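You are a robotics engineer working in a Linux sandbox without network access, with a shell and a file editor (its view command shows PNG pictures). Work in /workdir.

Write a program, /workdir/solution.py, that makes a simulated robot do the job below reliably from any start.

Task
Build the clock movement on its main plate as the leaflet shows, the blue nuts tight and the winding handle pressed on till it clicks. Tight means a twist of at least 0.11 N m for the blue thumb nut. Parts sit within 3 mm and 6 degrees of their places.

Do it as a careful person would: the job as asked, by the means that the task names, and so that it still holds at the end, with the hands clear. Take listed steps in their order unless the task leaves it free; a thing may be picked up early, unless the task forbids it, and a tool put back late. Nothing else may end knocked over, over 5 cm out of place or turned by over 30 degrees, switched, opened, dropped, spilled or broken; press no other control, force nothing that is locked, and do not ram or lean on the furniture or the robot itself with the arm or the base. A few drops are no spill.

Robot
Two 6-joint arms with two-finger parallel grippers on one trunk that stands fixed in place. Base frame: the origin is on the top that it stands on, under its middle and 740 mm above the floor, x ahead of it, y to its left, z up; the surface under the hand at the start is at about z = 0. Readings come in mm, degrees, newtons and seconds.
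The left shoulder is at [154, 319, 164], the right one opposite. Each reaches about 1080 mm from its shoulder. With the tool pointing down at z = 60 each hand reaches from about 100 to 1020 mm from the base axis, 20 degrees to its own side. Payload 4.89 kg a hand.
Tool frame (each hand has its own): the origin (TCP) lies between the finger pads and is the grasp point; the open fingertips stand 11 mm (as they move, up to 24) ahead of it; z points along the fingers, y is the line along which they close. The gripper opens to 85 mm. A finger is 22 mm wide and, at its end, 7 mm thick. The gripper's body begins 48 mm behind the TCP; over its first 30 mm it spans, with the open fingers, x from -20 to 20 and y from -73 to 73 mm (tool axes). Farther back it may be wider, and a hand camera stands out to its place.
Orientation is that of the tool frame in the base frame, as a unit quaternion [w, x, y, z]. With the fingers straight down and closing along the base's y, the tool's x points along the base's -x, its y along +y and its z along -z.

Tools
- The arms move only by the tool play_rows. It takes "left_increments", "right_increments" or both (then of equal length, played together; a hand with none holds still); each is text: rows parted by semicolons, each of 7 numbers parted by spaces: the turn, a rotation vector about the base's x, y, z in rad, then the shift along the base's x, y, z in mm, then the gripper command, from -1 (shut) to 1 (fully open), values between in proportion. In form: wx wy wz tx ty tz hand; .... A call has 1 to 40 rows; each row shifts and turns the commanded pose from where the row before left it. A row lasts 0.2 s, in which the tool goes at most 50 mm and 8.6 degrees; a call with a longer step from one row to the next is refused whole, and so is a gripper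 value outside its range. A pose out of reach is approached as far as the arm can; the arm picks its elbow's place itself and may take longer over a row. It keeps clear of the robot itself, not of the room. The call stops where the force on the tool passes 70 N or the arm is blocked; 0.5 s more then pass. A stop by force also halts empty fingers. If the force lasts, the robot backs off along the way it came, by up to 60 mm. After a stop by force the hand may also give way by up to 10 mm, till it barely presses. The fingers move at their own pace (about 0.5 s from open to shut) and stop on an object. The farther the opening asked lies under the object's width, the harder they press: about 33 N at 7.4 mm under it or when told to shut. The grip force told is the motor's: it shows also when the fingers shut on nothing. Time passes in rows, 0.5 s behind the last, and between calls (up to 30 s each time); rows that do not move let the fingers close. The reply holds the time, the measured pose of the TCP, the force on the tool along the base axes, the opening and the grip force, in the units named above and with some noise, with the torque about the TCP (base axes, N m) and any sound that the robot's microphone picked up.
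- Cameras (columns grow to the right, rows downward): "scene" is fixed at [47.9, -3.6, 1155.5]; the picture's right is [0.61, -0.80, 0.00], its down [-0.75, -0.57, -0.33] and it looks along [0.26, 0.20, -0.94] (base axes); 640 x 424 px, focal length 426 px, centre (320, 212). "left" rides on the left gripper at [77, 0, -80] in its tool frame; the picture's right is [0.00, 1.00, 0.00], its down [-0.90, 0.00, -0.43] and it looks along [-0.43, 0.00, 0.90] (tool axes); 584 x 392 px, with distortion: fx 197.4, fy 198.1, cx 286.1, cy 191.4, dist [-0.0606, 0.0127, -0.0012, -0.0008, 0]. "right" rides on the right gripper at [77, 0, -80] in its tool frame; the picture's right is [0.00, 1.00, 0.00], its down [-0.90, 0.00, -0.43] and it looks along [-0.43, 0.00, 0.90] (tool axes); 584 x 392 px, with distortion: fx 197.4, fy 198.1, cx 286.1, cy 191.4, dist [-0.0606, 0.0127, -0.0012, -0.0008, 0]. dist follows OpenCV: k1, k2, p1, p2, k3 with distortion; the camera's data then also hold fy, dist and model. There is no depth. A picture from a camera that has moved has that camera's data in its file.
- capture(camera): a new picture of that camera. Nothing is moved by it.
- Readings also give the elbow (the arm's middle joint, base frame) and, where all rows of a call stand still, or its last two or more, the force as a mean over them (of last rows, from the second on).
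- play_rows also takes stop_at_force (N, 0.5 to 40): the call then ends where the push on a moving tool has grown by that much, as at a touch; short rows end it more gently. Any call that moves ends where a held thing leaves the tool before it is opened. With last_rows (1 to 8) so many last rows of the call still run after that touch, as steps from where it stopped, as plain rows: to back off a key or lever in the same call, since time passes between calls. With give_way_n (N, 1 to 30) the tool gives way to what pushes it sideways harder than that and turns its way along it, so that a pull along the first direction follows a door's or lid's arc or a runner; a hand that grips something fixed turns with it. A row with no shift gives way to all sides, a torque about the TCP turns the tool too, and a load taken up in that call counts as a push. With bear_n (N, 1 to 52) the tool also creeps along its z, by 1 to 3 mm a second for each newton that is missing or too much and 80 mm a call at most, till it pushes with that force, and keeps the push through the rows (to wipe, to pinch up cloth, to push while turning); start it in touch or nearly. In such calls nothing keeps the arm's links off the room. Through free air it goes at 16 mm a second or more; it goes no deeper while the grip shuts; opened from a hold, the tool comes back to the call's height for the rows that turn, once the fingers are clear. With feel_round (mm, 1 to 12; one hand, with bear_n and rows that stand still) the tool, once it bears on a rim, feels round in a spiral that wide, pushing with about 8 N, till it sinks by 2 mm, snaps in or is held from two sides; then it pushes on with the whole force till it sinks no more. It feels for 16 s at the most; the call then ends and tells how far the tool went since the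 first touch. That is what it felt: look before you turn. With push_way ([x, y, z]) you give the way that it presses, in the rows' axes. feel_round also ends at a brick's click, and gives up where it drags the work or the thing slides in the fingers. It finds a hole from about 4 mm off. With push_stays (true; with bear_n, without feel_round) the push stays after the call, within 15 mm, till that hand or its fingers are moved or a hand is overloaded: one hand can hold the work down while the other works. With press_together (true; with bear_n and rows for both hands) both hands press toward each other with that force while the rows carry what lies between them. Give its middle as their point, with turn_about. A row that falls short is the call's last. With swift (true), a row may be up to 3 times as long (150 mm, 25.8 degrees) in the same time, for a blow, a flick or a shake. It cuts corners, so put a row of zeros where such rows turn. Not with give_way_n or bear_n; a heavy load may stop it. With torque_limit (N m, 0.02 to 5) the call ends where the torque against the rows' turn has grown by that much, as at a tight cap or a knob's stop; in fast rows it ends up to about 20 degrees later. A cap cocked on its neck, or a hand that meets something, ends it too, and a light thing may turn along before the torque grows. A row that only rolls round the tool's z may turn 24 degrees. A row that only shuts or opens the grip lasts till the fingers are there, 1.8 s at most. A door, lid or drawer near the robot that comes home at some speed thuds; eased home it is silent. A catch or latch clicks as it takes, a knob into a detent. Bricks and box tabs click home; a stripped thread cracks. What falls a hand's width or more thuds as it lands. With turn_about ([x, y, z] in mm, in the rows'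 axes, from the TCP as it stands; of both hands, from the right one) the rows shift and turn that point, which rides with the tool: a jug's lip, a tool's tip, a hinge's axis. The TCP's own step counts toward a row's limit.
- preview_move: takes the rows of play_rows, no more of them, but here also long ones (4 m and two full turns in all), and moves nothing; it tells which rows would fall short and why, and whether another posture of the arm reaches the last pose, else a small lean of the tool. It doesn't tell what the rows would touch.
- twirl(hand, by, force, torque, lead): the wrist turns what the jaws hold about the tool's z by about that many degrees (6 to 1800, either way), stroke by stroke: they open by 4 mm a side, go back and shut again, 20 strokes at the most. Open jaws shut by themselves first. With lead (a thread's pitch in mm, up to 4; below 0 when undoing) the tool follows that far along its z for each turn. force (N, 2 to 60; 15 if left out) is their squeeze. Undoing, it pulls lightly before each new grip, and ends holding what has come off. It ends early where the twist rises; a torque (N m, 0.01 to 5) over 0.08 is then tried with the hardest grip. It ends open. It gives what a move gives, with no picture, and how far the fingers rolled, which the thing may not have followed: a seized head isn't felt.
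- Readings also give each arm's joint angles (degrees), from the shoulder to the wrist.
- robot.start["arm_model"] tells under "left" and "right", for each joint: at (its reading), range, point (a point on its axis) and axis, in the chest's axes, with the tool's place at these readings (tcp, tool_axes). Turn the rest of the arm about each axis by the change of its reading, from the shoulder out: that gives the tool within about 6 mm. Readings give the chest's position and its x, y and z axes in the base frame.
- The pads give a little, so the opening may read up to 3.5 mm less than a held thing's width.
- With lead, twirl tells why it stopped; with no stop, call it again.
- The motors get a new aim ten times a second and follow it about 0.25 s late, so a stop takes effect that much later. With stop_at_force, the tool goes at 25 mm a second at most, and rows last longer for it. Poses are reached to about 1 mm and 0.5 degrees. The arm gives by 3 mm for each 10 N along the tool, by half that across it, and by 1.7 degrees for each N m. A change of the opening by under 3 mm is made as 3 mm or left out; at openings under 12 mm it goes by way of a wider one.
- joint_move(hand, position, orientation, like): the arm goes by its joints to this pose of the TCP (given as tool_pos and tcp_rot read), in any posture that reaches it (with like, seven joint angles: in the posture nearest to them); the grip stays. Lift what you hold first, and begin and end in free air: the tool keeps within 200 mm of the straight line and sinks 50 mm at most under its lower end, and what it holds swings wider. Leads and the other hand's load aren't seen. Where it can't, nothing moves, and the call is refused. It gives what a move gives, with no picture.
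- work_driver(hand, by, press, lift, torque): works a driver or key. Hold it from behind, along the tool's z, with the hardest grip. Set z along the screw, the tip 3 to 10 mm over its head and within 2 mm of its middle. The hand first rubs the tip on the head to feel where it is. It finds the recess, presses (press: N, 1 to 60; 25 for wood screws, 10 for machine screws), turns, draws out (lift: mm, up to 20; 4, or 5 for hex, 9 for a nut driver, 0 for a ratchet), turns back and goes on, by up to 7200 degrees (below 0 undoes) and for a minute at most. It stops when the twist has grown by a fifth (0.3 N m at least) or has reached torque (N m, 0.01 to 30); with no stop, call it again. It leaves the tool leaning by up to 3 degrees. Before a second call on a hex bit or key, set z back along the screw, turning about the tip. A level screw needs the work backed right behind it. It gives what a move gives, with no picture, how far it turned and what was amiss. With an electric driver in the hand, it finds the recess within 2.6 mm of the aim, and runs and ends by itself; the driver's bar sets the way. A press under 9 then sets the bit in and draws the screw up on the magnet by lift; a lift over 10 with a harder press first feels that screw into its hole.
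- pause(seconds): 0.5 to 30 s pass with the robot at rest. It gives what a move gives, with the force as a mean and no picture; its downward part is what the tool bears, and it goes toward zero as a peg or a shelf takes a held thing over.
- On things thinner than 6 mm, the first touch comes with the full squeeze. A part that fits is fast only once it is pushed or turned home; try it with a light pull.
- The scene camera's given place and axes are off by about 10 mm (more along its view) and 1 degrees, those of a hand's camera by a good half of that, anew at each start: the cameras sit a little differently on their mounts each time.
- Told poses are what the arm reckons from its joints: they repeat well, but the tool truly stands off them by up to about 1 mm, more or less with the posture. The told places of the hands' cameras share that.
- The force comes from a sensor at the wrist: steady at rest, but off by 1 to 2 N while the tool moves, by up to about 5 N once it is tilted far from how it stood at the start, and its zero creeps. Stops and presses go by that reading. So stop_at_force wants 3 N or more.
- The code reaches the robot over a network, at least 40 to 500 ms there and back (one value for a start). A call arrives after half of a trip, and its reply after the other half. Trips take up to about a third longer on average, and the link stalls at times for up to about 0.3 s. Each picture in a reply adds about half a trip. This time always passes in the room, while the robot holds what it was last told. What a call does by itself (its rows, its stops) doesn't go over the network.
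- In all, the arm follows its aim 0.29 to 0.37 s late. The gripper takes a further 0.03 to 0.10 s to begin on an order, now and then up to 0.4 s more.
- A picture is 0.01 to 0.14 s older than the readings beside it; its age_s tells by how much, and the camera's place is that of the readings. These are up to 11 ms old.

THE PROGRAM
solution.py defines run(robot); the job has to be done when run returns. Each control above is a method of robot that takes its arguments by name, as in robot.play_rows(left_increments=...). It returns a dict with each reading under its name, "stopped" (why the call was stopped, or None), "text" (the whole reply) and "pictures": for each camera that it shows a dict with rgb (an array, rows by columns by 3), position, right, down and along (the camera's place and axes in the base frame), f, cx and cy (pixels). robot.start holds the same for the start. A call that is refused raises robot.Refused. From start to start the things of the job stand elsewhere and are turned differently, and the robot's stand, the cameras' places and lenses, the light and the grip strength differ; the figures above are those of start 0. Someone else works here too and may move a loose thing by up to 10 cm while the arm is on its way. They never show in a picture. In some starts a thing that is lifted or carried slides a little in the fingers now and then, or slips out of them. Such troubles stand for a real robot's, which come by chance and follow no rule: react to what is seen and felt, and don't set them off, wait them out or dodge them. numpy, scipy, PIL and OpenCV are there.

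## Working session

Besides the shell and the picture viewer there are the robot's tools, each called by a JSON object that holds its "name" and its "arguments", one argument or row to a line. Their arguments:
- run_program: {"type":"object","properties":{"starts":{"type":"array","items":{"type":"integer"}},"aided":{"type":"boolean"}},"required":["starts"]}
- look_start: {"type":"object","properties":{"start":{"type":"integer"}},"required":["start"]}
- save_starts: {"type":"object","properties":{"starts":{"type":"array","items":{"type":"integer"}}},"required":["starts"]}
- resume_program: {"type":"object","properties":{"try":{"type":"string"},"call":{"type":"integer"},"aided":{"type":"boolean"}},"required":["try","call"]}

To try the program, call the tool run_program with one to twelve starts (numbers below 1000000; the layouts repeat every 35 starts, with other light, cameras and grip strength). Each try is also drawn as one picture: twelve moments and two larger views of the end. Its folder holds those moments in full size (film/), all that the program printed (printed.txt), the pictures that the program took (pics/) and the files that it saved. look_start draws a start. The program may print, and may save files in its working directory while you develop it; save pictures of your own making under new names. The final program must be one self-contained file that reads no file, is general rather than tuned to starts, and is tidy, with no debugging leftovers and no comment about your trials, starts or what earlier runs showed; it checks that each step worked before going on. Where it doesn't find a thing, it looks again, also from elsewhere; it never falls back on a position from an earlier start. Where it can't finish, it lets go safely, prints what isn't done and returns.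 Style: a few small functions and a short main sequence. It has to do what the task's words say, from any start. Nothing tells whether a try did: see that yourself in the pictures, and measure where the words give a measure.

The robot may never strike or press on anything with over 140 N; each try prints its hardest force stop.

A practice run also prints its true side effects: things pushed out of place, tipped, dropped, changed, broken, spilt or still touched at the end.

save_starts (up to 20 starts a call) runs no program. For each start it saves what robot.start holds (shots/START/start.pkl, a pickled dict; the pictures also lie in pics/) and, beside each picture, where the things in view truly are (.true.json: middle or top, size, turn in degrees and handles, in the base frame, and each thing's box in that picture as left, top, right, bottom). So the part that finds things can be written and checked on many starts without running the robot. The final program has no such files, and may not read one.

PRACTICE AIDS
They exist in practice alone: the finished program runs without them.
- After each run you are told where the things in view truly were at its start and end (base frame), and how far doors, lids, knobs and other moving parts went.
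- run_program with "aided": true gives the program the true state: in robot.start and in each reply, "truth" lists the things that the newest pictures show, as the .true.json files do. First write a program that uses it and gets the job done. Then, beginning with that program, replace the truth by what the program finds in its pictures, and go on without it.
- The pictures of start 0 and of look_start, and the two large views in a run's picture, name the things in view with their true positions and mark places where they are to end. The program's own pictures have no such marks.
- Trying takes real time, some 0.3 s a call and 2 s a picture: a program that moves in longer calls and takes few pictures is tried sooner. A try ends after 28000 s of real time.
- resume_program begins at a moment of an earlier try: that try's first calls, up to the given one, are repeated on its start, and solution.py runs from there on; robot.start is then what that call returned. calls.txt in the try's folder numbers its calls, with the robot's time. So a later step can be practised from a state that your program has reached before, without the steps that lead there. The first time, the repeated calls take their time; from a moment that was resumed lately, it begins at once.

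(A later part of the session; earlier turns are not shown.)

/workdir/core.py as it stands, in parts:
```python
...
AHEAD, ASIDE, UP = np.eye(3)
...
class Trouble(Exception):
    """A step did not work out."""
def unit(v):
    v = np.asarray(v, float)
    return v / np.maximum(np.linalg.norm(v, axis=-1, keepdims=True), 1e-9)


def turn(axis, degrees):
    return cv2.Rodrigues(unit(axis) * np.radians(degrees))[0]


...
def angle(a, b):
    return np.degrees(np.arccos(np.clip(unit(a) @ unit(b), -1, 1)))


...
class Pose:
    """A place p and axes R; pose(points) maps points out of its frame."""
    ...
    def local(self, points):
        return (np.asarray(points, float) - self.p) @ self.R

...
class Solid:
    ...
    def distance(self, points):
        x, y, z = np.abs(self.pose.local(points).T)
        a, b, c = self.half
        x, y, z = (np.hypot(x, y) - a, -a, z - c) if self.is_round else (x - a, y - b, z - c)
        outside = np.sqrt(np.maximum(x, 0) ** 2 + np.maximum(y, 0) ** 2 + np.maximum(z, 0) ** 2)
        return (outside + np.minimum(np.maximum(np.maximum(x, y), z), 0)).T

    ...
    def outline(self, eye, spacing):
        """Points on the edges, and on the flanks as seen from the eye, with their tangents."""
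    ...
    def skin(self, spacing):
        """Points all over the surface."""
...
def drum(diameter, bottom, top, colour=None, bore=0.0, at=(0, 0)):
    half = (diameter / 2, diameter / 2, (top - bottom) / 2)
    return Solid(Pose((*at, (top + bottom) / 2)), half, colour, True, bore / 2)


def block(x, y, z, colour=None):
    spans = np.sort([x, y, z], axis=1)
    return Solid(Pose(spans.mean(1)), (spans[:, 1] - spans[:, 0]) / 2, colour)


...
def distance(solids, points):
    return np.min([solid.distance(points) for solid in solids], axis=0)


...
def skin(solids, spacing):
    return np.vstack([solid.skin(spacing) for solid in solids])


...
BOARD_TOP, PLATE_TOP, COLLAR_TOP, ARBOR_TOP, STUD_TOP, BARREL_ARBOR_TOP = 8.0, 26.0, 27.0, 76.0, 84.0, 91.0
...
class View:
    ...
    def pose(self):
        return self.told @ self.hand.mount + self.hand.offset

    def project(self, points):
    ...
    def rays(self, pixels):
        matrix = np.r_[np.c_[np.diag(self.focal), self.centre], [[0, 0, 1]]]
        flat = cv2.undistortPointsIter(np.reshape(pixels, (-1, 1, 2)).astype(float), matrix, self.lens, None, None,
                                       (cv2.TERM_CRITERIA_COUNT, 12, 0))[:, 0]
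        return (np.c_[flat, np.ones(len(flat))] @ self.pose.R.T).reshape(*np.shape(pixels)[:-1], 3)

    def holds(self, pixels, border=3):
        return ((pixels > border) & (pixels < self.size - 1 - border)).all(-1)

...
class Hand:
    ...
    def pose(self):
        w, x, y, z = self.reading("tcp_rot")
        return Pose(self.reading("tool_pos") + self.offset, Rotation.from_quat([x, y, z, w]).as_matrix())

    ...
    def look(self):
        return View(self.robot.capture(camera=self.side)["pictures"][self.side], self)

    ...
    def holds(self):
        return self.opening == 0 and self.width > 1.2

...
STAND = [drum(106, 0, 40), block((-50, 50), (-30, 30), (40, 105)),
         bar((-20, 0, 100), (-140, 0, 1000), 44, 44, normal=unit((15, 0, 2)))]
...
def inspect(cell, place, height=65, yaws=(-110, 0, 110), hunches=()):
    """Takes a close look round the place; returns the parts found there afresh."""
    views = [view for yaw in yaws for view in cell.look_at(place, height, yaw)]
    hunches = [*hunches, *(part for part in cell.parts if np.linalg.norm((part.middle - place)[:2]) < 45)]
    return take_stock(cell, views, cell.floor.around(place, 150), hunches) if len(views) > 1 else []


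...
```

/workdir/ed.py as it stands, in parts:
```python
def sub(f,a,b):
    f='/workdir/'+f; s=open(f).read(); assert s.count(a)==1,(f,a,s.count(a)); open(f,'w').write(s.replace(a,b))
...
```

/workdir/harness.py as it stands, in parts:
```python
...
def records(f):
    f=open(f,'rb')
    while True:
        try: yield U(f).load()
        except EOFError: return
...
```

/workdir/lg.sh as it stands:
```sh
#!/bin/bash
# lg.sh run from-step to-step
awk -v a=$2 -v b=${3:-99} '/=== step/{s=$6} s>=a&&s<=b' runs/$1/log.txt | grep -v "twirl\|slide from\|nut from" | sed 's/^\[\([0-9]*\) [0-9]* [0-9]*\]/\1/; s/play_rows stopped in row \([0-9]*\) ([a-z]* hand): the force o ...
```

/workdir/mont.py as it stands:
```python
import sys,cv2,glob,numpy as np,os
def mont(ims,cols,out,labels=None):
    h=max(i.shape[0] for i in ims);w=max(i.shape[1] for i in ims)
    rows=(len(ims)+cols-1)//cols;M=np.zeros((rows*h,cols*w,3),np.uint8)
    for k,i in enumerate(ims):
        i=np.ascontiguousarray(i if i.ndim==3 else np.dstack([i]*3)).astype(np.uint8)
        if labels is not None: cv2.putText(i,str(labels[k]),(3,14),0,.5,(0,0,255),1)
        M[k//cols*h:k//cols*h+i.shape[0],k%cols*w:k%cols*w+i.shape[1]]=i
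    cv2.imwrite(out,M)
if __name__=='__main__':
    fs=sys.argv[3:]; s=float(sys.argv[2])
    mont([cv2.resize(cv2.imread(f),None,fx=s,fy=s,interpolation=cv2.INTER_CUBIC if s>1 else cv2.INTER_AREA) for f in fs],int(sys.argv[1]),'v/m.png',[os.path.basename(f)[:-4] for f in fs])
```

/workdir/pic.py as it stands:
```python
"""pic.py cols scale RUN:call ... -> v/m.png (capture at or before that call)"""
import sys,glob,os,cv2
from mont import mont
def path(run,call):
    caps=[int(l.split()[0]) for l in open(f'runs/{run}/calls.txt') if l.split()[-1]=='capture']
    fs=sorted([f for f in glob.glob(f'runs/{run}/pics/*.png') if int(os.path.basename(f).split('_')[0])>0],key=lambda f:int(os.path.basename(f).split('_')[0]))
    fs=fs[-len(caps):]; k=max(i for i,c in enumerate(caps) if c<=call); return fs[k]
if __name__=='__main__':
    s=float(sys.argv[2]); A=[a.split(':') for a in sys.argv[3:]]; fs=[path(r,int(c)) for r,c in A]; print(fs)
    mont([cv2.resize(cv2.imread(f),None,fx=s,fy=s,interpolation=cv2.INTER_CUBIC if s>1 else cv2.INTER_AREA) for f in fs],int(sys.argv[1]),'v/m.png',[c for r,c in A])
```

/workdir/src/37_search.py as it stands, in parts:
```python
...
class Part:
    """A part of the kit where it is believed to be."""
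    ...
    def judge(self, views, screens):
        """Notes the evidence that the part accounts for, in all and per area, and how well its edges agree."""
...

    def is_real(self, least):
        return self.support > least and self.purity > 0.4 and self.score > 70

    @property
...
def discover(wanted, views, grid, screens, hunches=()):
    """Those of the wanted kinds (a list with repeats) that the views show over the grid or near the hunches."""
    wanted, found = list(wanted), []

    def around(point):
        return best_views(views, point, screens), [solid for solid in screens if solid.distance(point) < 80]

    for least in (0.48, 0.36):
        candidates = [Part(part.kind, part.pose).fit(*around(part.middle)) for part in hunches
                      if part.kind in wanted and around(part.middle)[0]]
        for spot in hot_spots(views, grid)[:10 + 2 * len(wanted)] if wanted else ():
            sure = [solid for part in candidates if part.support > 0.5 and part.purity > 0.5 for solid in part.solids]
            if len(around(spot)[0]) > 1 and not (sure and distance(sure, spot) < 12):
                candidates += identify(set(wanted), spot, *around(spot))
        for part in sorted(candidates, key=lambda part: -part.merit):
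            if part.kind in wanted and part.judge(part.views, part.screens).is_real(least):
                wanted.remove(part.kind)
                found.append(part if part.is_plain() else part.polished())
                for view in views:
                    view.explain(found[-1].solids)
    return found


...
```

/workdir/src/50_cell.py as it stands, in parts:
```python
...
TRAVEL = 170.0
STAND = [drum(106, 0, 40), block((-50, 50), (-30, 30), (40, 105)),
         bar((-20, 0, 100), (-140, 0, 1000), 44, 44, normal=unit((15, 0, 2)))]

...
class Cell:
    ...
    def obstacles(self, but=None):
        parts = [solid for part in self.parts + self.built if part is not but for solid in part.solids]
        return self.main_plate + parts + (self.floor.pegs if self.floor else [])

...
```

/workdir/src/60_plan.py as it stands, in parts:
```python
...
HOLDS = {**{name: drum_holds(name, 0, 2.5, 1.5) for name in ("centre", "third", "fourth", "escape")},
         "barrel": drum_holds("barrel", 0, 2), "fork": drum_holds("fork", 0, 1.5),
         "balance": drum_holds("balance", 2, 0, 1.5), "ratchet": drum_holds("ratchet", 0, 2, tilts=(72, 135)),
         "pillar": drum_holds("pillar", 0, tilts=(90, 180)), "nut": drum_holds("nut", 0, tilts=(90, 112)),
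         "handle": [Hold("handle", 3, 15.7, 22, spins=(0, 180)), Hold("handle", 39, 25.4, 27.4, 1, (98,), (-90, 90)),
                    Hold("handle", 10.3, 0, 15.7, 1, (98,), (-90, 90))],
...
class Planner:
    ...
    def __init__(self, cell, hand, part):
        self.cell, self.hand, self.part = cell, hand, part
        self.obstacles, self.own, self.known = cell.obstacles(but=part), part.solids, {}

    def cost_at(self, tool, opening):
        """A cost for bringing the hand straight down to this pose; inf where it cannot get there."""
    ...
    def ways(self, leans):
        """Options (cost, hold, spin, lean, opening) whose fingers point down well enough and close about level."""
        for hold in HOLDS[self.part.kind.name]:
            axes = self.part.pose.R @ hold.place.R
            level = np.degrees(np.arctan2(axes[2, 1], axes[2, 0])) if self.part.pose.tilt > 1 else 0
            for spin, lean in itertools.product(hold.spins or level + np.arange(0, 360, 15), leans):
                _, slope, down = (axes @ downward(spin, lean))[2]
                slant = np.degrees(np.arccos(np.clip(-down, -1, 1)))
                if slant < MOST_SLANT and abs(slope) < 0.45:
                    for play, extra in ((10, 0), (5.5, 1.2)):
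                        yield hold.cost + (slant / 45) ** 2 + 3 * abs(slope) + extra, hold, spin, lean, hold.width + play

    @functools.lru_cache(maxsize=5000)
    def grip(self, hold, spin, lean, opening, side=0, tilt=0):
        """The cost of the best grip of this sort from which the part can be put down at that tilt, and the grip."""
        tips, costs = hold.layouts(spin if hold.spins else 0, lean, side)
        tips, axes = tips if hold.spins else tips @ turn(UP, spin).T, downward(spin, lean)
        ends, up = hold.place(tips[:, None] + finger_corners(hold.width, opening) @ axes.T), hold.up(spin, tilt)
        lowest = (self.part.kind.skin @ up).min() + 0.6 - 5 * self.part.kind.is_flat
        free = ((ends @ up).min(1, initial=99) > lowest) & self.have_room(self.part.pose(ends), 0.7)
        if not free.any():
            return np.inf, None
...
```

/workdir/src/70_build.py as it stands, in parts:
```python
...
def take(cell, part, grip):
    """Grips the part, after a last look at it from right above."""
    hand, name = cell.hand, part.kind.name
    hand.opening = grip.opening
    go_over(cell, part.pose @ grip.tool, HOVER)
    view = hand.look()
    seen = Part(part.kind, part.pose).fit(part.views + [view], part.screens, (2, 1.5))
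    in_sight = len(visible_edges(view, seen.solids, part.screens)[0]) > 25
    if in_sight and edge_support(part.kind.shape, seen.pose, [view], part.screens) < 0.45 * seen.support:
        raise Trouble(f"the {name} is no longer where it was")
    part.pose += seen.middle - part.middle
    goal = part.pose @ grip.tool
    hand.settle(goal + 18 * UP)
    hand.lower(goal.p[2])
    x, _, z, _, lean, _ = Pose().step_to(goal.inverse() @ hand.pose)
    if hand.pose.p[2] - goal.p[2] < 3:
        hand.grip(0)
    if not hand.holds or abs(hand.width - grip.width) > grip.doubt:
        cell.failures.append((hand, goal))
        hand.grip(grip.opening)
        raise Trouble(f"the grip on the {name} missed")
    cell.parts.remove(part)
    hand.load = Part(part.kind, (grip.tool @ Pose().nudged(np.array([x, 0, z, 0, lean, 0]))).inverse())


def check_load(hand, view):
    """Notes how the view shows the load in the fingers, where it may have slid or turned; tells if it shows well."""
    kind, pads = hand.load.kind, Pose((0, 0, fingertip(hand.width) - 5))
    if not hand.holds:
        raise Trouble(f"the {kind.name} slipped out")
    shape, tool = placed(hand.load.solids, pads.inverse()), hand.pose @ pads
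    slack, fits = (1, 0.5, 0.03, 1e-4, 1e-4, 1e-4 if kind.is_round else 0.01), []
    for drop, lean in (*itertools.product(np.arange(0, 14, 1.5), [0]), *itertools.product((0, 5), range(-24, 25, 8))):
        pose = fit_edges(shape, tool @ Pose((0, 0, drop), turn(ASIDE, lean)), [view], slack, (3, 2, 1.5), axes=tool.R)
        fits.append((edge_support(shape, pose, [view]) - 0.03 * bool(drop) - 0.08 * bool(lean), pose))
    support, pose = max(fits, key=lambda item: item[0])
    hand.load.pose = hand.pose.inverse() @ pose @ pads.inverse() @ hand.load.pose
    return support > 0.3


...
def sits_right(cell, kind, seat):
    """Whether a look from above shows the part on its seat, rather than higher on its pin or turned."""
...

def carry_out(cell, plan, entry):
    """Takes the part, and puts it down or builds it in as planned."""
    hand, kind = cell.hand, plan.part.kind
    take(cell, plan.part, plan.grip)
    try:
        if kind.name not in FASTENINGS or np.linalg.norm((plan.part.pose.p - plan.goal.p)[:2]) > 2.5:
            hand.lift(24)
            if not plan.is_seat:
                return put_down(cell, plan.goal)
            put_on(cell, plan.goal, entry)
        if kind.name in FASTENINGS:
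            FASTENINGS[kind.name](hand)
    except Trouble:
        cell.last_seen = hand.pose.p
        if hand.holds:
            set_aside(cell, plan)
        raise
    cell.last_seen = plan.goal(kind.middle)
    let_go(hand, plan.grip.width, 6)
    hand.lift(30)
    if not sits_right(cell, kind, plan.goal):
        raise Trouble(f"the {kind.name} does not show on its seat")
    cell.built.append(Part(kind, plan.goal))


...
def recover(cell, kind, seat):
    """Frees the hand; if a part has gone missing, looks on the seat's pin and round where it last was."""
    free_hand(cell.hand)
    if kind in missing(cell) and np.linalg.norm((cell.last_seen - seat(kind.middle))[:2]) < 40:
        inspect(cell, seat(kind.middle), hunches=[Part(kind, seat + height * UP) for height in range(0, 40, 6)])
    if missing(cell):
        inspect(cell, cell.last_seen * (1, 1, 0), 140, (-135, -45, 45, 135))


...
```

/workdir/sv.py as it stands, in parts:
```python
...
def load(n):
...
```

```bash
cd /workdir; cat > t5.py <<'E'
import pickle,numpy as np,collections
np.set_printoptions(precision=2,suppress=True,linewidth=200)
R=pickle.load(open('v/holds.pkl','rb')); G=collections.defaultdict(list)
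print(R[0][-1][:,:2].T)
for run,call,name,err,tt,bt,F in R: G[name].append((F,err))
for k,L in G.items():
    D=np.array([F[0,2]-F[:,2] for F,_ in L]); E=np.array([(e[0],F[0,3],e[1],F[0,4]) for F,e in L if np.isfinite(e[0])]).reshape(-1,4)
    print('%-14s'%k,len(L),np.median(D,0)[1:16])
    if len(E)>3: print('      x true/fit mean',E[:,:2].mean(0),'rms true %.2f resid %.2f'%(np.sqrt((E[:,0]**2).mean()),np.sqrt(((E[:,0]-E[:,1])**2).mean())),' y rms true %.2f resid %.2f'%(np.sqrt((E[:,2]**2).mean()),np.sqrt(((E[:,2]-E[:,3])**2).mean())))
E
python3 t5.py; python3 pic.py 3 1 031_start10:579 028_start9:500 031_start31:444
```

```text
[[  0.    1.5   3.    4.5   6.    7.5   9.   10.5  12.   13.5   0.    0.    0.    0.    0.    0.    5.    5.    5.    5.    5.    5. ]
 [  0.    0.    0.    0.    0.    0.    0.    0.    0.    0.  -24.  -16.   -8.    8.   16.   24.  -24.  -16.   -8.    8.   16.   24. ]]
barrel         29 [0.07 0.16 0.17 0.18 0.2  0.24 0.23 0.23 0.24 0.15 0.16 0.13 0.15 0.31 0.3 ]
      x true/fit mean [-0.1 -0.1] rms true 0.74 resid 0.63  y rms true 0.88 resid 0.59
centre         32 [0.04 0.09 0.14 0.18 0.23 0.25 0.26 0.27 0.28 0.24 0.17 0.1  0.06 0.13 0.2 ]
      x true/fit mean [0.04 0.28] rms true 0.67 resid 0.71  y rms true 0.88 resid 0.63
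third          29 [0.05 0.12 0.21 0.25 0.25 0.25 0.27 0.29 0.3  0.23 0.18 0.15 0.05 0.18 0.25]
      x true/fit mean [-0.05  0.27] rms true 1.04 resid 0.90  y rms true 0.87 resid 0.57
fourth         28 [0.04 0.12 0.15 0.18 0.2  0.21 0.2  0.19 0.2  0.14 0.14 0.11 0.03 0.12 0.19]
      x true/fit mean [-0.11  0.24] rms true 0.73 resid 0.65  y rms true 0.68 resid 0.51
escape         29 [0.02 0.16 0.15 0.16 0.23 0.22 0.24 0.26 0.24 0.2  0.17 0.13 0.06 0.18 0.22]
      x true/fit mean [-0.05  0.06] rms true 0.76 resid 0.67  y rms true 0.53 resid 0.52
fork           28 [0.01 0.13 0.16 0.19 0.19 0.22 0.22 0.23 0.22 0.19 0.16 0.1  0.03 0.12 0.17]
      x true/fit mean [ 0.08 -0.09] rms true 0.76 resid 0.73  y rms true 0.71 resid 0.61
balance        23 [0.02 0.16 0.17 0.18 0.18 0.19 0.21 0.18 0.21 0.18 0.15 0.08 0.09 0.13 0.13]
      x true/fit mean [-0.14  0.08] rms true 0.78 resid 0.63  y rms true 0.82 resid 0.66
pillar         92 [-0.    0.14  0.19  0.2   0.23  0.24  0.23  0.24  0.25  0.36  0.23  0.09  0.23  0.29  0.34]
      x true/fit mean [ 0.01 -0.09] rms true 0.77 resid 0.77  y rms true 0.79 resid 0.58
barrel bridge  18 [0.05 0.1  0.18 0.25 0.32 0.34 0.38 0.39 0.41 0.36 0.32 0.22 0.22 0.39 0.44]
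      x true/fit mean [-0.34 -0.22] rms true 0.74 resid 0.57  y rms true 0.81 resid 0.50
train bridge   21 [0.11 0.3  0.31 0.35 0.44 0.46 0.47 0.47 0.46 0.43 0.31 0.27 0.33 0.41 0.41]
      x true/fit mean [ 0.13 -0.13] rms true 0.71 resid 0.64  y rms true 0.59 resid 0.52
nut            88 [0.03 0.17 0.48 0.4  0.38 0.38 0.4  0.46 0.46 0.29 0.22 0.14 0.16 0.3  0.38]
      x true/fit mean [-0.34 -0.16] rms true 0.77 resid 0.60  y rms true 0.49 resid 0.48
ratchet        15 [-0.    0.12  0.29  0.29  0.29  0.29  0.3   0.3   0.3   0.22  0.12  0.07  0.09  0.15  0.28]
      x true/fit mean [-0.11  0.12] rms true 0.64 resid 0.54  y rms true 0.54 resid 0.41
handle         43 [0.03 0.1  0.25 0.28 0.29 0.31 0.31 0.34 0.33 0.26 0.22 0.06 0.16 0.21 0.25]
['runs/031_start10/pics/628_left.png', 'runs/028_start9/pics/548_right.png', 'runs/031_start31/pics/488_right.png']
```

View /workdir/v/m.png

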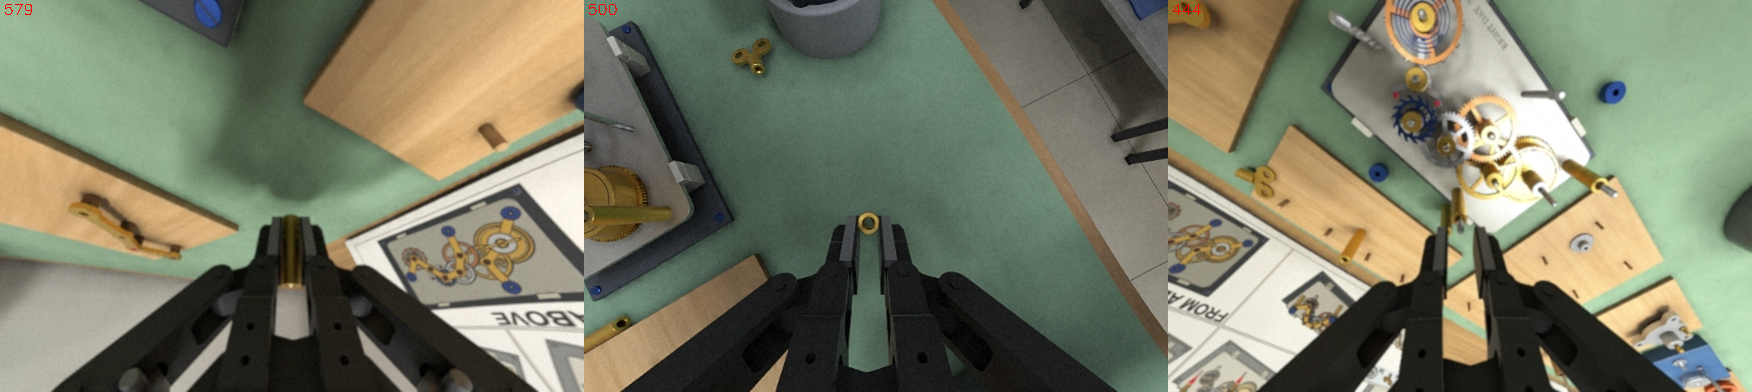

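```bash
cd /workdir; grep -l "no longer" runs/031*/log.txt; ./lg.sh 031_start31 13 18 | grep -v "touch\| nut to\|slid to\|sits True" | cut -c1-200 | head -60
```

```text
runs/031_start31/log.txt
741 === step 13 nut
750 stock 3 ['nut [183.9 136.2 6.6] t0 su0.76 true[0.1 0.8 0.4] t0']
752 plan left seat c1.8 w17.5/27.5 s0/0 tip [0. 0. 1.8]
762 took nut [183.9 136.1 6.9] t0 su0.76 true[0.1 0.9 0.1] t0 w 17.9
766 hold [-0. -0.1 0. ] [-0. -0. -0.] w 17.9 su 0.62 true[-0.1 0.1 -0.1] t0
780 === step 14 nut
789 stock 3 ['nut [388. 40.1 6.9] t0 su0.72 ']
791 plan left seat c1.5 w17.5/27.5 s0/0 tip [0. 0. 1.8]
798 took nut [388. 40.1 6.8] t0 su0.72 w 17.6
802 hold [0.2 -0.2 0. ] [-0. 0. -0.] w 17.6 su 0.72 
815 === step 15 nut
824 stock 3 ['nut [161.4 -30.3 7.1] t0 su0.75 true[0.6 1.3 -0.1] t0']
826 plan left seat c1.5 w17.5/27.5 s0/0 tip [0. 0. 1.8]
832 took nut [161.3 -30.3 7. ] t0 su0.75 true[0.7 1.3 -0. ] t0 w 17.9
836 hold [0.5 -0.3 0. ] [-0. -0. -0.] w 17.9 su 0.63 true[0.2 1.2 -0.6] t0
850 === step 16 nut
859 stock 3 ['nut [88.4 -18.4 6.5] t0 su0.56 ']
861 plan left relay t0 [98.2 -141.2 0. ] c2.4 w17.5/27.5 s20/20 tip [-6. 0. 4.8]
864 PRINT Trying again: the nut is no longer where it was.
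875 stock 3 ['nut [88.7 -18. 7.3] t0 su0.57 ']
877 plan left relay t0 [98.2 -141.2 0. ] c2.3 w17.5/27.5 s20/20 tip [-6. 0. 4.8]
880 PRINT Trying again: the nut is no longer where it was.
891 stock 3 ['nut [88.6 -18.2 6.4] t0 su0.58 ']
893 plan left relay t0 [98.2 -141.2 0. ] c2.4 w17.5/27.5 s20/20 tip [-6. 0. 4.8]
896 PRINT Trying again: the nut is no longer where it was.
907 stock 3 ['nut [88.7 -18.3 7.1] t0 su0.57 ']
909 plan left relay t0 [98.2 -141.2 0. ] c2.3 w17.5/27.5 s20/20 tip [-6. 0. 4.8]
912 PRINT Trying again: the nut is no longer where it was.
923 stock 3 ['nut [88.8 -18.3 6.8] t0 su0.58 ']
925 plan left relay t0 [98.2 -141.2 0. ] c2.3 w17.5/27.5 s20/20 tip [-6. 0. 4.8]
925 PRINT shove nut [88.8 -18.3 6.8] t0 su0.58
939 shoved nut [98.4 -72.1 6. ] t0 su0.58
948 stock 3 ['nut [97.3 -64.1 6.3] t0 su0.75 ']
950 plan left seat c3.8 w17.5/27.5 s0/0 tip [0. 0. 1.8]
960 took nut [97.3 -64.2 6.5] t0 su0.75 w 17.6
964 hold [-0.1 -0.4 -0. ] [-0. -0. -0.] w 17.6 su 0.65 
978 === step 17 ratchet
983 refused right [286.1 252. 78.5] s0 right hand would fall short: row 5, 6, 7, 8, 9, 10, 11, 12, 13 (row 5: the arm would meet the robot's body; short by 33.0 mm and 8.0 degrees; another 
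992 stock 3 ['ratchet [286.2 271.3 13.7] t0 su0.64 true[-0.2 0.7 0.3] t0']
994 plan right seat c1.9 w12.7/22.7 s0/0 tip [0. 0. 4.]
1004 took ratchet [286.1 271.3 13.8] t0 su0.64 true[-0.1 0.7 0.2] t0 w 13.1
1008 hold [-0.3 -0.1 -0. ] [-0. -0. -0.] w 13.1 su 0.52 true[-0.3 0.5 0.1] t1
1012 * play_rows stopped in row 3 (right hand): it sank and bears again, or is held fro [284.5 126.5 102.6] F [-0.5 2. 0.2] w 12.8
1016 === step 18 handle
1025 stock 3 ['handle [485.5 -45.9 10. ] t90 su0.55 ']
1027 plan right relay t98 [348. -200.8 15.2] c16.0 w10.3/20.3 s10/2 tip [0. 3. 4.]
1036 took handle [485.5 -45.9 10. ] t90 su0.55 w 11.2
1040 hold [-0.3 0.8 -0. ] [-0. 0. -0.2] w 11.2 su 0.46 
1049 put down handle [365.6 -200.2 13.6] t98 su0.00
1058 stock 3 ['handle [366. -200.6 13.5] t101 su0.48 ']
1060 plan right relay t0 [449.2 -122.7 8. ] c8.0 w39.0/49.0 s51/50 tip [-0. 4.5 18.4]
1070 took handle [366.4 -200.7 13.3] t101 su0.48 w 38.1
1074 hold [0.5 0.2 0.2] [0. 8. -0.1] w 38.1 su 0.60 
1080 put down handle [448.7 -122.4 25.4] t0 su0.00
1089 stock 3 ['handle [452.2 -122.4 25.5] t0 su0.56 ']
1091 plan right seat c1.7 w3.0/13.0 s0/0 tip [0. 0. 16.7]
1101 took handle [452.2 -122.4 25.6] t0 su0.56 w 2.9
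1105 hold [-0.4 -0.2 -0. ] [0. -0. 0.] w 2.9 su 0.50 
1112 * play_rows stopped in row 3 (right hand): it sank and bears again, or is held fro [283.3 126.4 128.1] F [0.4 1.5 0.8] w 2.9
1120 * play_rows None snap [283.8 126.7 126.5] F [-3.4 -4.3 25.2] w 2.9
```

```bash
cd /workdir; python3 pic.py 2 1.3 031_start31:864 031_start31:859
```

```text
['runs/031_start31/pics/925_left.png', 'runs/031_start31/pics/920_left.png']
```

View /workdir/v/m.png

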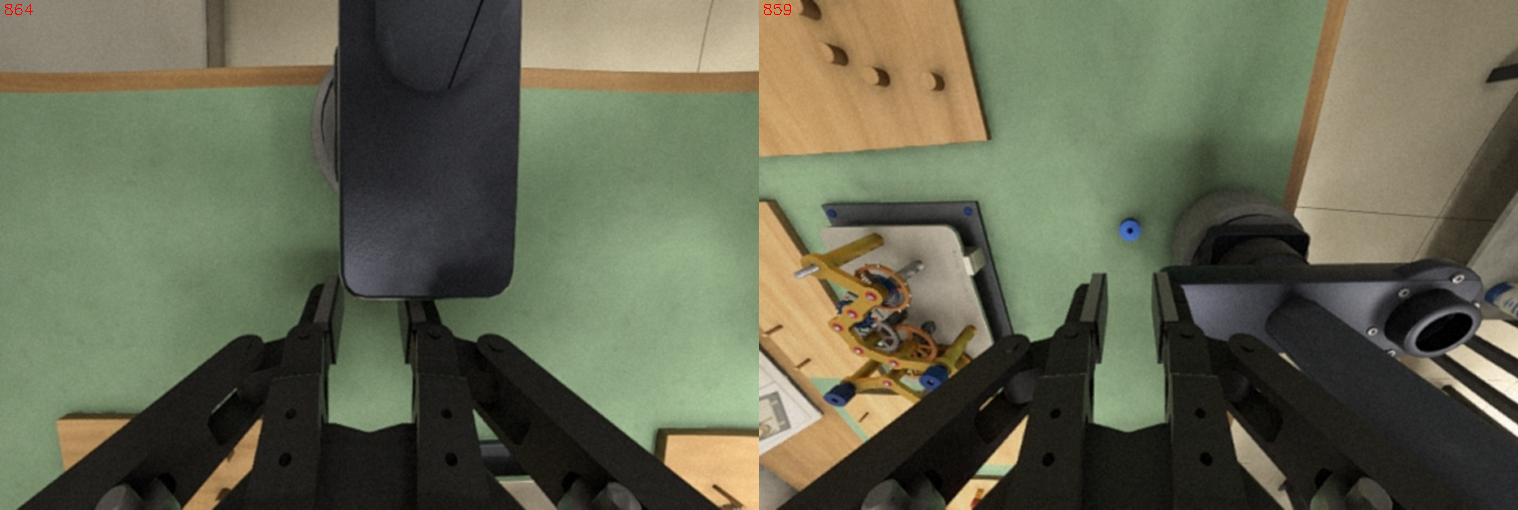

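```bash
cd /workdir; export OMP_NUM_THREADS=1; cat > t6.py <<'E'
import harness,glob,sys,types,pickle,json,copy
from core import *
f='runs/031_start31'
for r in harness.records(f+'/rec.pkl'):
    if r['tag']=='stock' and r['call']==859: views=r['views']
j=json.load(open(f+'/pics/925_left.json')); print(j.keys())
v=copy.copy(views[0]); v.rgb=cv2.imread(f+'/pics/925_left.png')[...,::-1].copy(); v.told=Pose(j['position'],np.array([j['right'],j['down'],j['along']]).T); views.append(v)
pickle.dump(views,open('v/stand.pkl','wb'))
ims=[]
for v in views:
    print(v.pose.p)
    im=cv2.resize(v.rgb[...,::-1],None,fx=1.5,fy=1.5)
    for s in STAND:
        P,_=s.outline(v.pose.p,1.5); ok=v.pose.local(P)[:,2]>5
        for q in v.project(P[ok]): cv2.circle(im,(int((q[0]+.5)*1.5),int((q[1]+.5)*1.5)),1,(0,0,255),-1)
    ims.append(im)
cv2.imwrite('v/m.png',np.vstack([np.hstack(ims[:2]),np.hstack(ims[2:])]))
E
python3 t6.py
```

```text
dict_keys(['position', 'right', 'down', 'along', 'f', 'cx', 'cy', 'fy', 'dist', 'model', 'age_s'])
[116.2  53.5 217.1]
[ 47.8  16.9 156.1]
[ 88.  -98.4 216. ]
[ 52.  -17.3 182.8]
```

View /workdir/v/m.png

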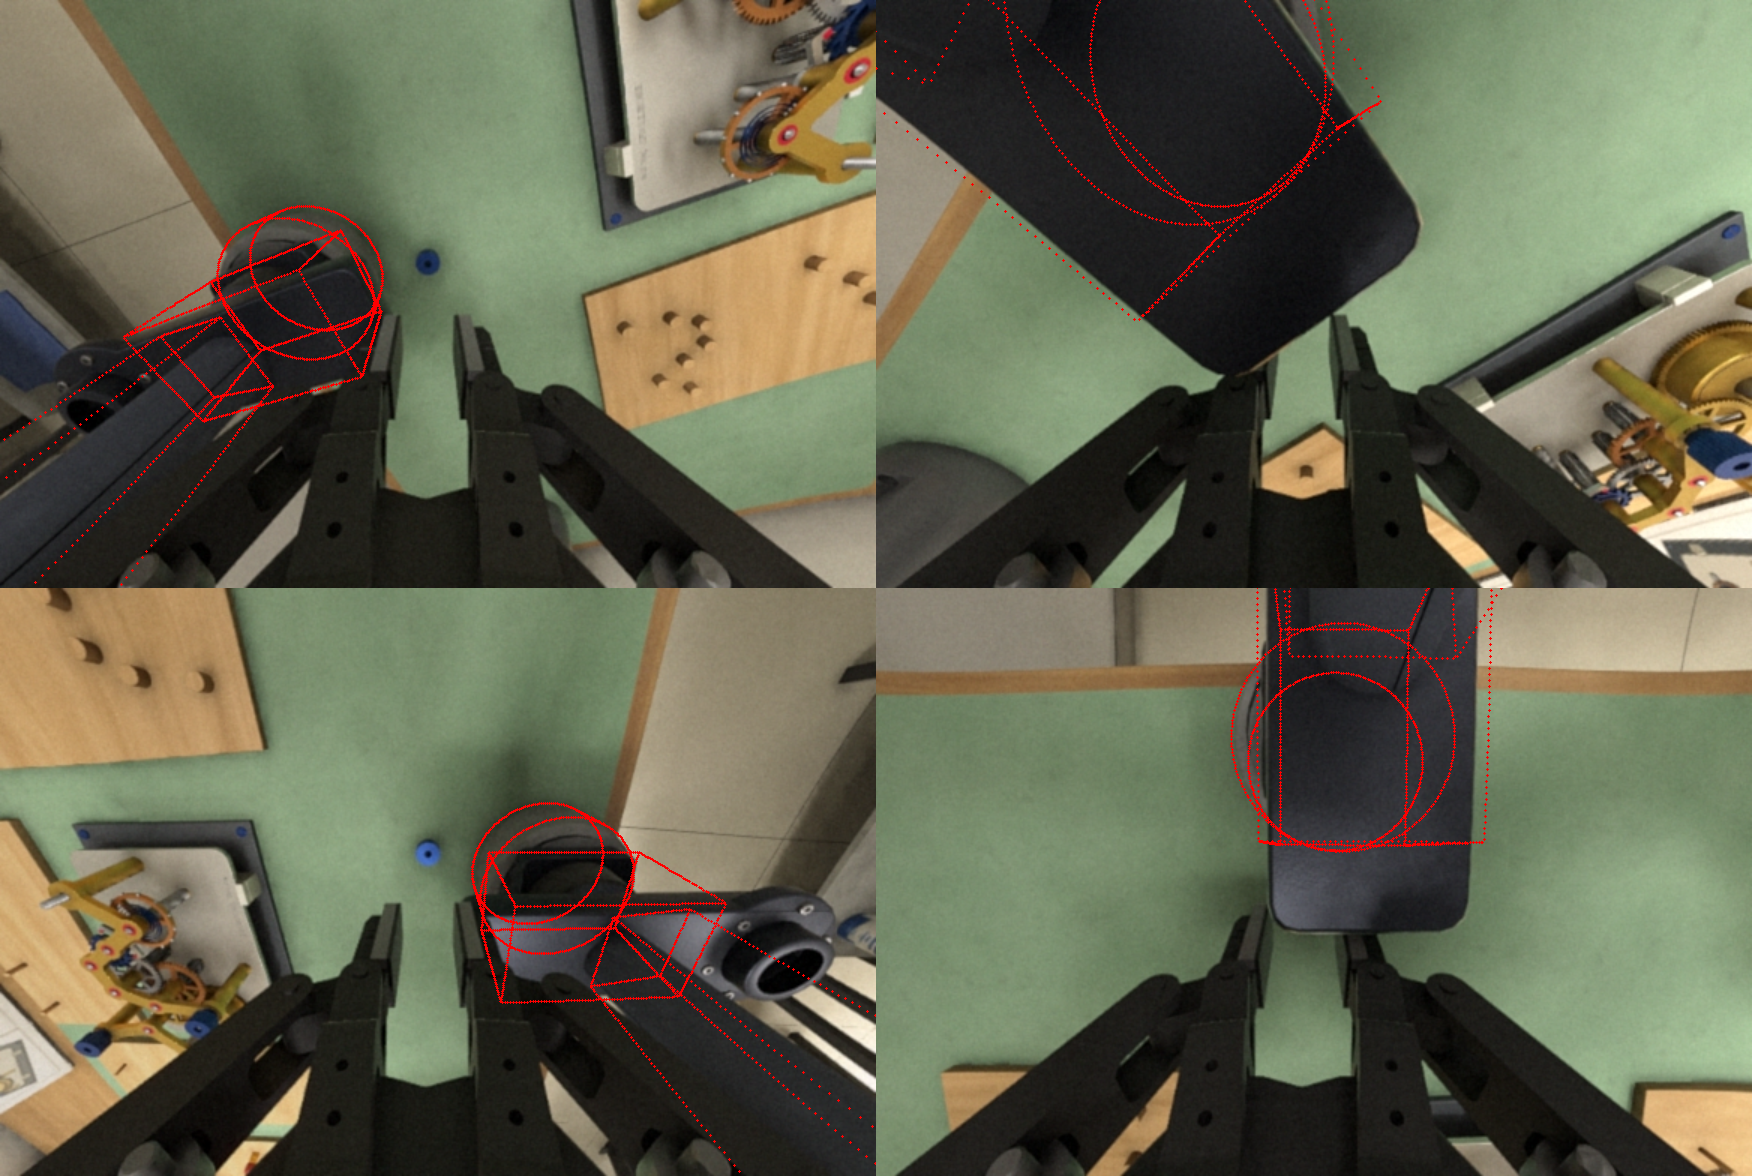

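```bash
cd /workdir; export OMP_NUM_THREADS=1; cat > t7.py <<'E'
import harness,pickle
from core import *
V=pickle.load(open('v/stand.pkl','rb'))
def tri(obs):
    A=0;b=0
    for i,px in obs:
        d=unit(V[i].rays(np.array([px],float))[0]); M=np.eye(3)-np.outer(d,d); A=A+M; b=b+M@V[i].pose.p
    p=np.linalg.solve(A,b); return p,[V[i].project(p)-px for i,px in obs]
print(tri([(1,(368,160)),(3,(262.7,229.3))])); print(tri([(1,(234.7,256.7)),(3,(394,231))]))
print(tri([(1,(368,160)),(3,(262.7,229.3)),(0,(244,176))]))
E
python3 t7.py; python3 - <<'E'
import cv2
im=cv2.imread('/workdir/start0/pics/000_scene.png'); print(im.shape)
E
```

```text
(array([ 26.4,  -2.1, 226.5]), [array([-606.8,  555. ]), array([ 547.1, -566.6])])
(array([ 59.6,   4.1, 142.5]), [array([29.5, 30.9]), array([ -5.4, -20.6])])
(array([ 73.5,   6.4, 107.5]), [array([-52. ,  42.7]), array([84.2, -0.2]), array([ 4.3, 25.8])])
(424, 640, 3)
```

```bash
cd /workdir; export OMP_NUM_THREADS=1; sed -i '/^print/d' t7.py; cat >> t7.py <<'E'
print(tri([(1,(368,160)),(3,(394,231))])); print(tri([(1,(234.7,256.7)),(3,(262.7,229.3))]))
for i,px in ((2,(550,237)),(2,(520,252)),(0,(60,275))):
  for z in (90,100,110):
    d=V[i].rays(np.array([px],float))[0]; print(i,V[i].pose.p+d*(z-V[i].pose.p[2])/d[2])
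E
python3 t7.py
```

```text
(array([ 73.3,  24.5, 107.8]), [array([4.2, 2.3]), array([-1.7, -2.7])])
(array([ 73.7, -26.9, 106.1]), [array([0.8, 0.5]), array([-0.2, -0.8])])
2 [-144.1    8.3   90. ]
2 [-125.7   -0.2  100. ]
2 [-107.2   -8.6  110. ]
2 [-125.7   25.    90. ]
2 [-108.7   15.2  100. ]
2 [-91.8   5.4 110. ]
0 [-140.6  -11.5   90. ]
0 [-120.4   -6.4  100. ]
0 [-100.2   -1.3  110. ]
```

```bash
cd /workdir; cat ed.py; cat > e1.py <<'E'
from ed import *
sub('src/50_cell.py','''STAND = [drum(106, 0, 40), block((-50, 50), (-30, 30), (40, 105)),
''','''STAND = [drum(106, 0, 40), block((-50, 50), (-30, 30), (40, 95)), block((-140, 76), (-28, 28), (92, 108)),
''')
sub('src/70_build.py','''    for drop, lean in (*itertools.product(np.arange(0, 14, 1.5), [0]), *itertools.product((0, 5), range(-24, 25, 8))):
''','''    for drop, lean in (*itertools.product(np.arange(3, 14, 1.5), [0]), *itertools.product((0, 5), range(-27, 28, 9))):
''')
sub('src/70_build.py','0.03 * bool(drop) - 0.08 * bool(lean)','0.11 * bool(drop) - 0.16 * bool(lean)')
sub('src/70_build.py','''        raise Trouble(f"the {name} is no longer where it was")
''','''        cell.failures.append((hand, part.pose @ grip.tool))
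        raise Trouble(f"the {name} is no longer where it was")
''')
sub('src/60_plan.py','''        for hold in HOLDS[self.part.kind.name]:
            axes = self''','''        step = 22.5 if self.part.kind.name == "fork" else 15  # its eight-sided hub must not turn in the grip
        for hold in HOLDS[self.part.kind.name]:
            axes = self''')
sub('src/60_plan.py','level + np.arange(0, 360, 15), leans)','level + np.arange(0, 360, step), leans)')
sub('src/60_plan.py','''    @functools.lru_cache(maxsize=5000)
    def grip(self, hold,''','''    def best_grip(self, hold,''')
sub('src/60_plan.py','''        self.obstacles, self.own, self.known = cell.obstacles(but=part), part.solids, {}
''','''        self.obstacles, self.own, self.known = cell.obstacles(but=part), part.solids, {}
        self.grip = functools.cache(self.best_grip)
''')
sub('src/37_search.py','''    def is_real(self, least):
        return self.support > least and self.purity > 0.4 and self.score > 70
''','''    def is_mounted(self):
        """Whether it clearly stands on the movement. Only edges count there, as the polished parts mirror each other."""
        return self.is_upright and self.support > 0.47 and self.bottom > PLATE_TOP - 3

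    def is_real(self, least):
        return self.is_mounted() or self.support > least and self.purity > 0.4 and self.score > 70
''')
sub('src/37_search.py','''            sure = [solid for part in candidates if part.support > 0.5 and part.purity > 0.5 for solid in part.solids]
''','''            sure = [solid for part in candidates if part.is_mounted() or min(part.support, part.purity) > 0.5
                    for solid in part.solids]
''')
sub('src/37_search.py','''        for part in sorted(candidates, key=lambda part: -part.merit):
            if part.kind in wanted and part.judge(part.views, part.screens).is_real(least):
''','''        for part in sorted(candidates, key=lambda part: (-part.support * part.is_mounted(), -part.merit)):
            is_new = all(distance(other.solids, part.pose(part.kind.skin[::5])).mean() > 4 for other in found)
            if part.kind in wanted and is_new and part.judge(part.views, part.screens).is_real(least):
''')
sub('src/70_build.py','''def carry_out(cell, plan, entry):''','''def look_on_pin(cell, kind, seat):
    """The parts of this kind that a close look shows on the seat's pin, at any height."""
    hunches = [Part(kind, seat @ Pose(height * UP, turn(UP, yaw))) for height in range(0, 40, 6)
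               for yaw in (range(0, 360, 20) if kind.name == "fork" and not height else [0])]
    return [part for part in inspect(cell, seat(kind.middle), hunches=hunches)
            if part.kind is kind and np.linalg.norm(seat.local(part.pose.p)[:2]) < 3]


def confirm(cell, kind, seat):
    """Counts the part as built in if it shows on its seat, at a glance or else at a close look."""
    if not sits_right(cell, kind, seat):
        seated = [part for part in look_on_pin(cell, kind, seat) if abs(part.pose.p[2] - seat.p[2]) < 2.2
                  and (kind.name != "fork" or angle(part.pose.R[:, 0], seat.R[:, 0]) < 3.5)]
        if not seated:
            raise Trouble(f"the {kind.name} does not show on its seat")
        cell.parts.remove(seated[0])
    cell.built.append(Part(kind, seat))


def carry_out(cell, plan, entry):''')
sub('src/70_build.py','''    if not sits_right(cell, kind, plan.goal):
        raise Trouble(f"the {kind.name} does not show on its seat")
    cell.built.append(Part(kind, plan.goal))
''','''    confirm(cell, kind, plan.goal)
''')
sub('src/70_build.py','''        inspect(cell, seat(kind.middle), hunches=[Part(kind, seat + height * UP) for height in range(0, 40, 6)])
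    if missing''','''        look_on_pin(cell, kind, seat)
    if missing''')
E
python3 e1.py && ./build.sh; cat det.py; cat sv.py
```

```text
def sub(f,a,b):
    f='/workdir/'+f; s=open(f).read(); assert s.count(a)==1,(f,a,s.count(a)); open(f,'w').write(s.replace(a,b))
def between(f,a,b,new):
    f='/workdir/'+f; s=open(f).read(); i=s.index(a); j=s.index(b,i) if b else len(s); open(f,'w').write(s[:i]+new+s[j:])
"""offline: stock-taking on survey data -> v/cell{n}.pkl"""
from sv import *
from fake import Fake
import time,sys,collections
def mkcell(d):
    cell=Cell(Fake(d.start)); cell.set_plate(d.plate); return cell
def one(n):
    d=load(n); t=time.time(); cell=mkcell(d); V=[v for v in d.views if v.tag in('cal','survey')]
    cell.floor=Floor(cell.plate,V); lf=cell.floor.leaflet=spot_leaflet(cell.plate,V); cell.furniture[-1]=easel(lf,215); F=take_stock(cell,V,cell.floor.grid); out=[]
    cell.floor.pegs=[peg for peg in cell.floor.pegs if all(distance(part.solids, peg.pose.p + 5 * UP) > 12 for part in cell.parts)]
    miss=[k.name for k in missing(cell)]; used=set(); S=hot_spots(V,cell.floor.grid) if miss else []
    for k,tt in things(d):
        c=np.array(tt['centre']); P=[p for p in F if p.kind.name==k]
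        p=min(P,key=lambda p:np.linalg.norm(p.middle-c),default=None)
        if p is None or np.linalg.norm(p.middle-c)>25:
            out.append('%s@%d,%d rank %s'%(k,*c[:2],[i for i,s in enumerate(S) if np.linalg.norm((s-c)[:2])<25][:1])); continue
        e=np.linalg.norm(p.middle-c if k!='fork' else p.pose((-4.6,0,21))-c); tl=p.pose.tilt; used.add(id(p))
        if e>(3.5 if k not in HOLES else 9) or abs(tl-tt['tilt'])>6: out.append('%s@%d,%d e%.1f t%d/%d su%.2f'%(k,*c[:2],e,tl,tt['tilt'],p.support))
    ex=['%s t%d %.2f'%(p.kind.name,p.pose.tilt,p.support) for p in F if id(p) not in used and (not p.is_upright or p.support<.5)]
    pickle.dump((d.plate,cell.floor,[(p.kind.name,p.pose) for p in F]),open(f'v/cell{n}.pkl','wb'))
    return str(cell.plate.local(lf.p).round())+'%.1f '%np.degrees(cell.plate.step_to(lf)[5])+'%d %ds pegs %d MISS %s BAD %s X %s'%(n,time.time()-t,len(cell.floor.pegs),miss,out,ex)
if __name__=='__main__':
    for r in pool(one,[int(a) for a in sys.argv[1:]] or range(35)): print(r,flush=True)
"""load survey data"""
from dv import *
def load(n):
    f=sorted(glob.glob(f'runs/0[12]*_start{n}/survey.pkl'))[-1]; d=pickle.load(open(f,'rb')); H={}
    for s,(a,b,c,e) in d['hands'].items():
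        h=fakehand(); h.mount=Pose(a,b); h.plate=Pose(c,e); h.side=s; H[s]=h
    V=[]
    for cam,pic,p,R,w,tag in d['log']:
        h=H[cam]; h.pose=Pose(p,R); h.width=w; v=View(pic,h); v.tag=tag; V.append(v)
    for h in H.values(): h.offset=(H['left'].plate.p-h.plate.p)*(1,1,0)-h.plate.p[2]*UP
    return types.SimpleNamespace(views=V,hands=H,truth=d['truth'],start=d['start'],plate=H['left'].plate+H['left'].offset)
KIND={'mainspring barrel':'barrel','centre wheel':'centre','third wheel':'third','fourth wheel':'fourth','escape wheel':'escape','pallet fork':'fork','balance wheel':'balance','ratchet wheel':'ratchet','barrel bridge':'barrel bridge','train bridge':'train bridge','brass pillar':'pillar','blue thumb nut':'nut','winding handle':'handle'}
def things(d): return [(KIND[t['name']],t) for t in d.truth if t['name'] in KIND]
def pool(f,xs):
    from multiprocessing import Pool
    cv2.setNumThreads(1)
    with Pool(2) as p:
        yield from p.imap(f,xs)
def depthmap(v,solids,grow=0.):
    D=np.full(v.rgb.shape[:2],np.inf,np.float32); L=np.full(D.shape,-1)
    if not hasattr(v,'allrays'): v.allrays=v.rays(np.dstack(np.meshgrid(np.arange(584),np.arange(392)))).astype(np.float32)
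    for s in solids:
        c=s.pose((s.half+grow)*np.array(list(itertools.product((-1,1),repeat=3))))
        if (v.pose.local(c)[:,2]<20).any(): w=np.s_[:,:]
        else:
            px=v.project(c); a=np.clip(px.min(0).astype(int)-6,0,v.size); b=np.clip(px.max(0).astype(int)+7,0,v.size); w=np.s_[a[1]:b[1],a[0]:b[0]]
            if (b<=a).any(): continue
        e=s.entry(v.pose.p,v.allrays[w],grow); m=e<D[w]; D[w][m]=e[m]; L[w][m]=-2 if s.colour is None else s.colour
    return D,L
BODY=STAND+[drum(156,0,235,at=(60,y)) for y in(420,-420)]
def evim(v):
    e=v.evidence/230.; col=np.array([[0,220,255],[0,0,255],[255,255,255],[255,80,0]],float)
    m=e.max(-1,keepdims=True); return np.uint8(np.clip(np.where(m>0,60+col[e.argmax(-1)]*m*.8,60+60*m),0,255))
```

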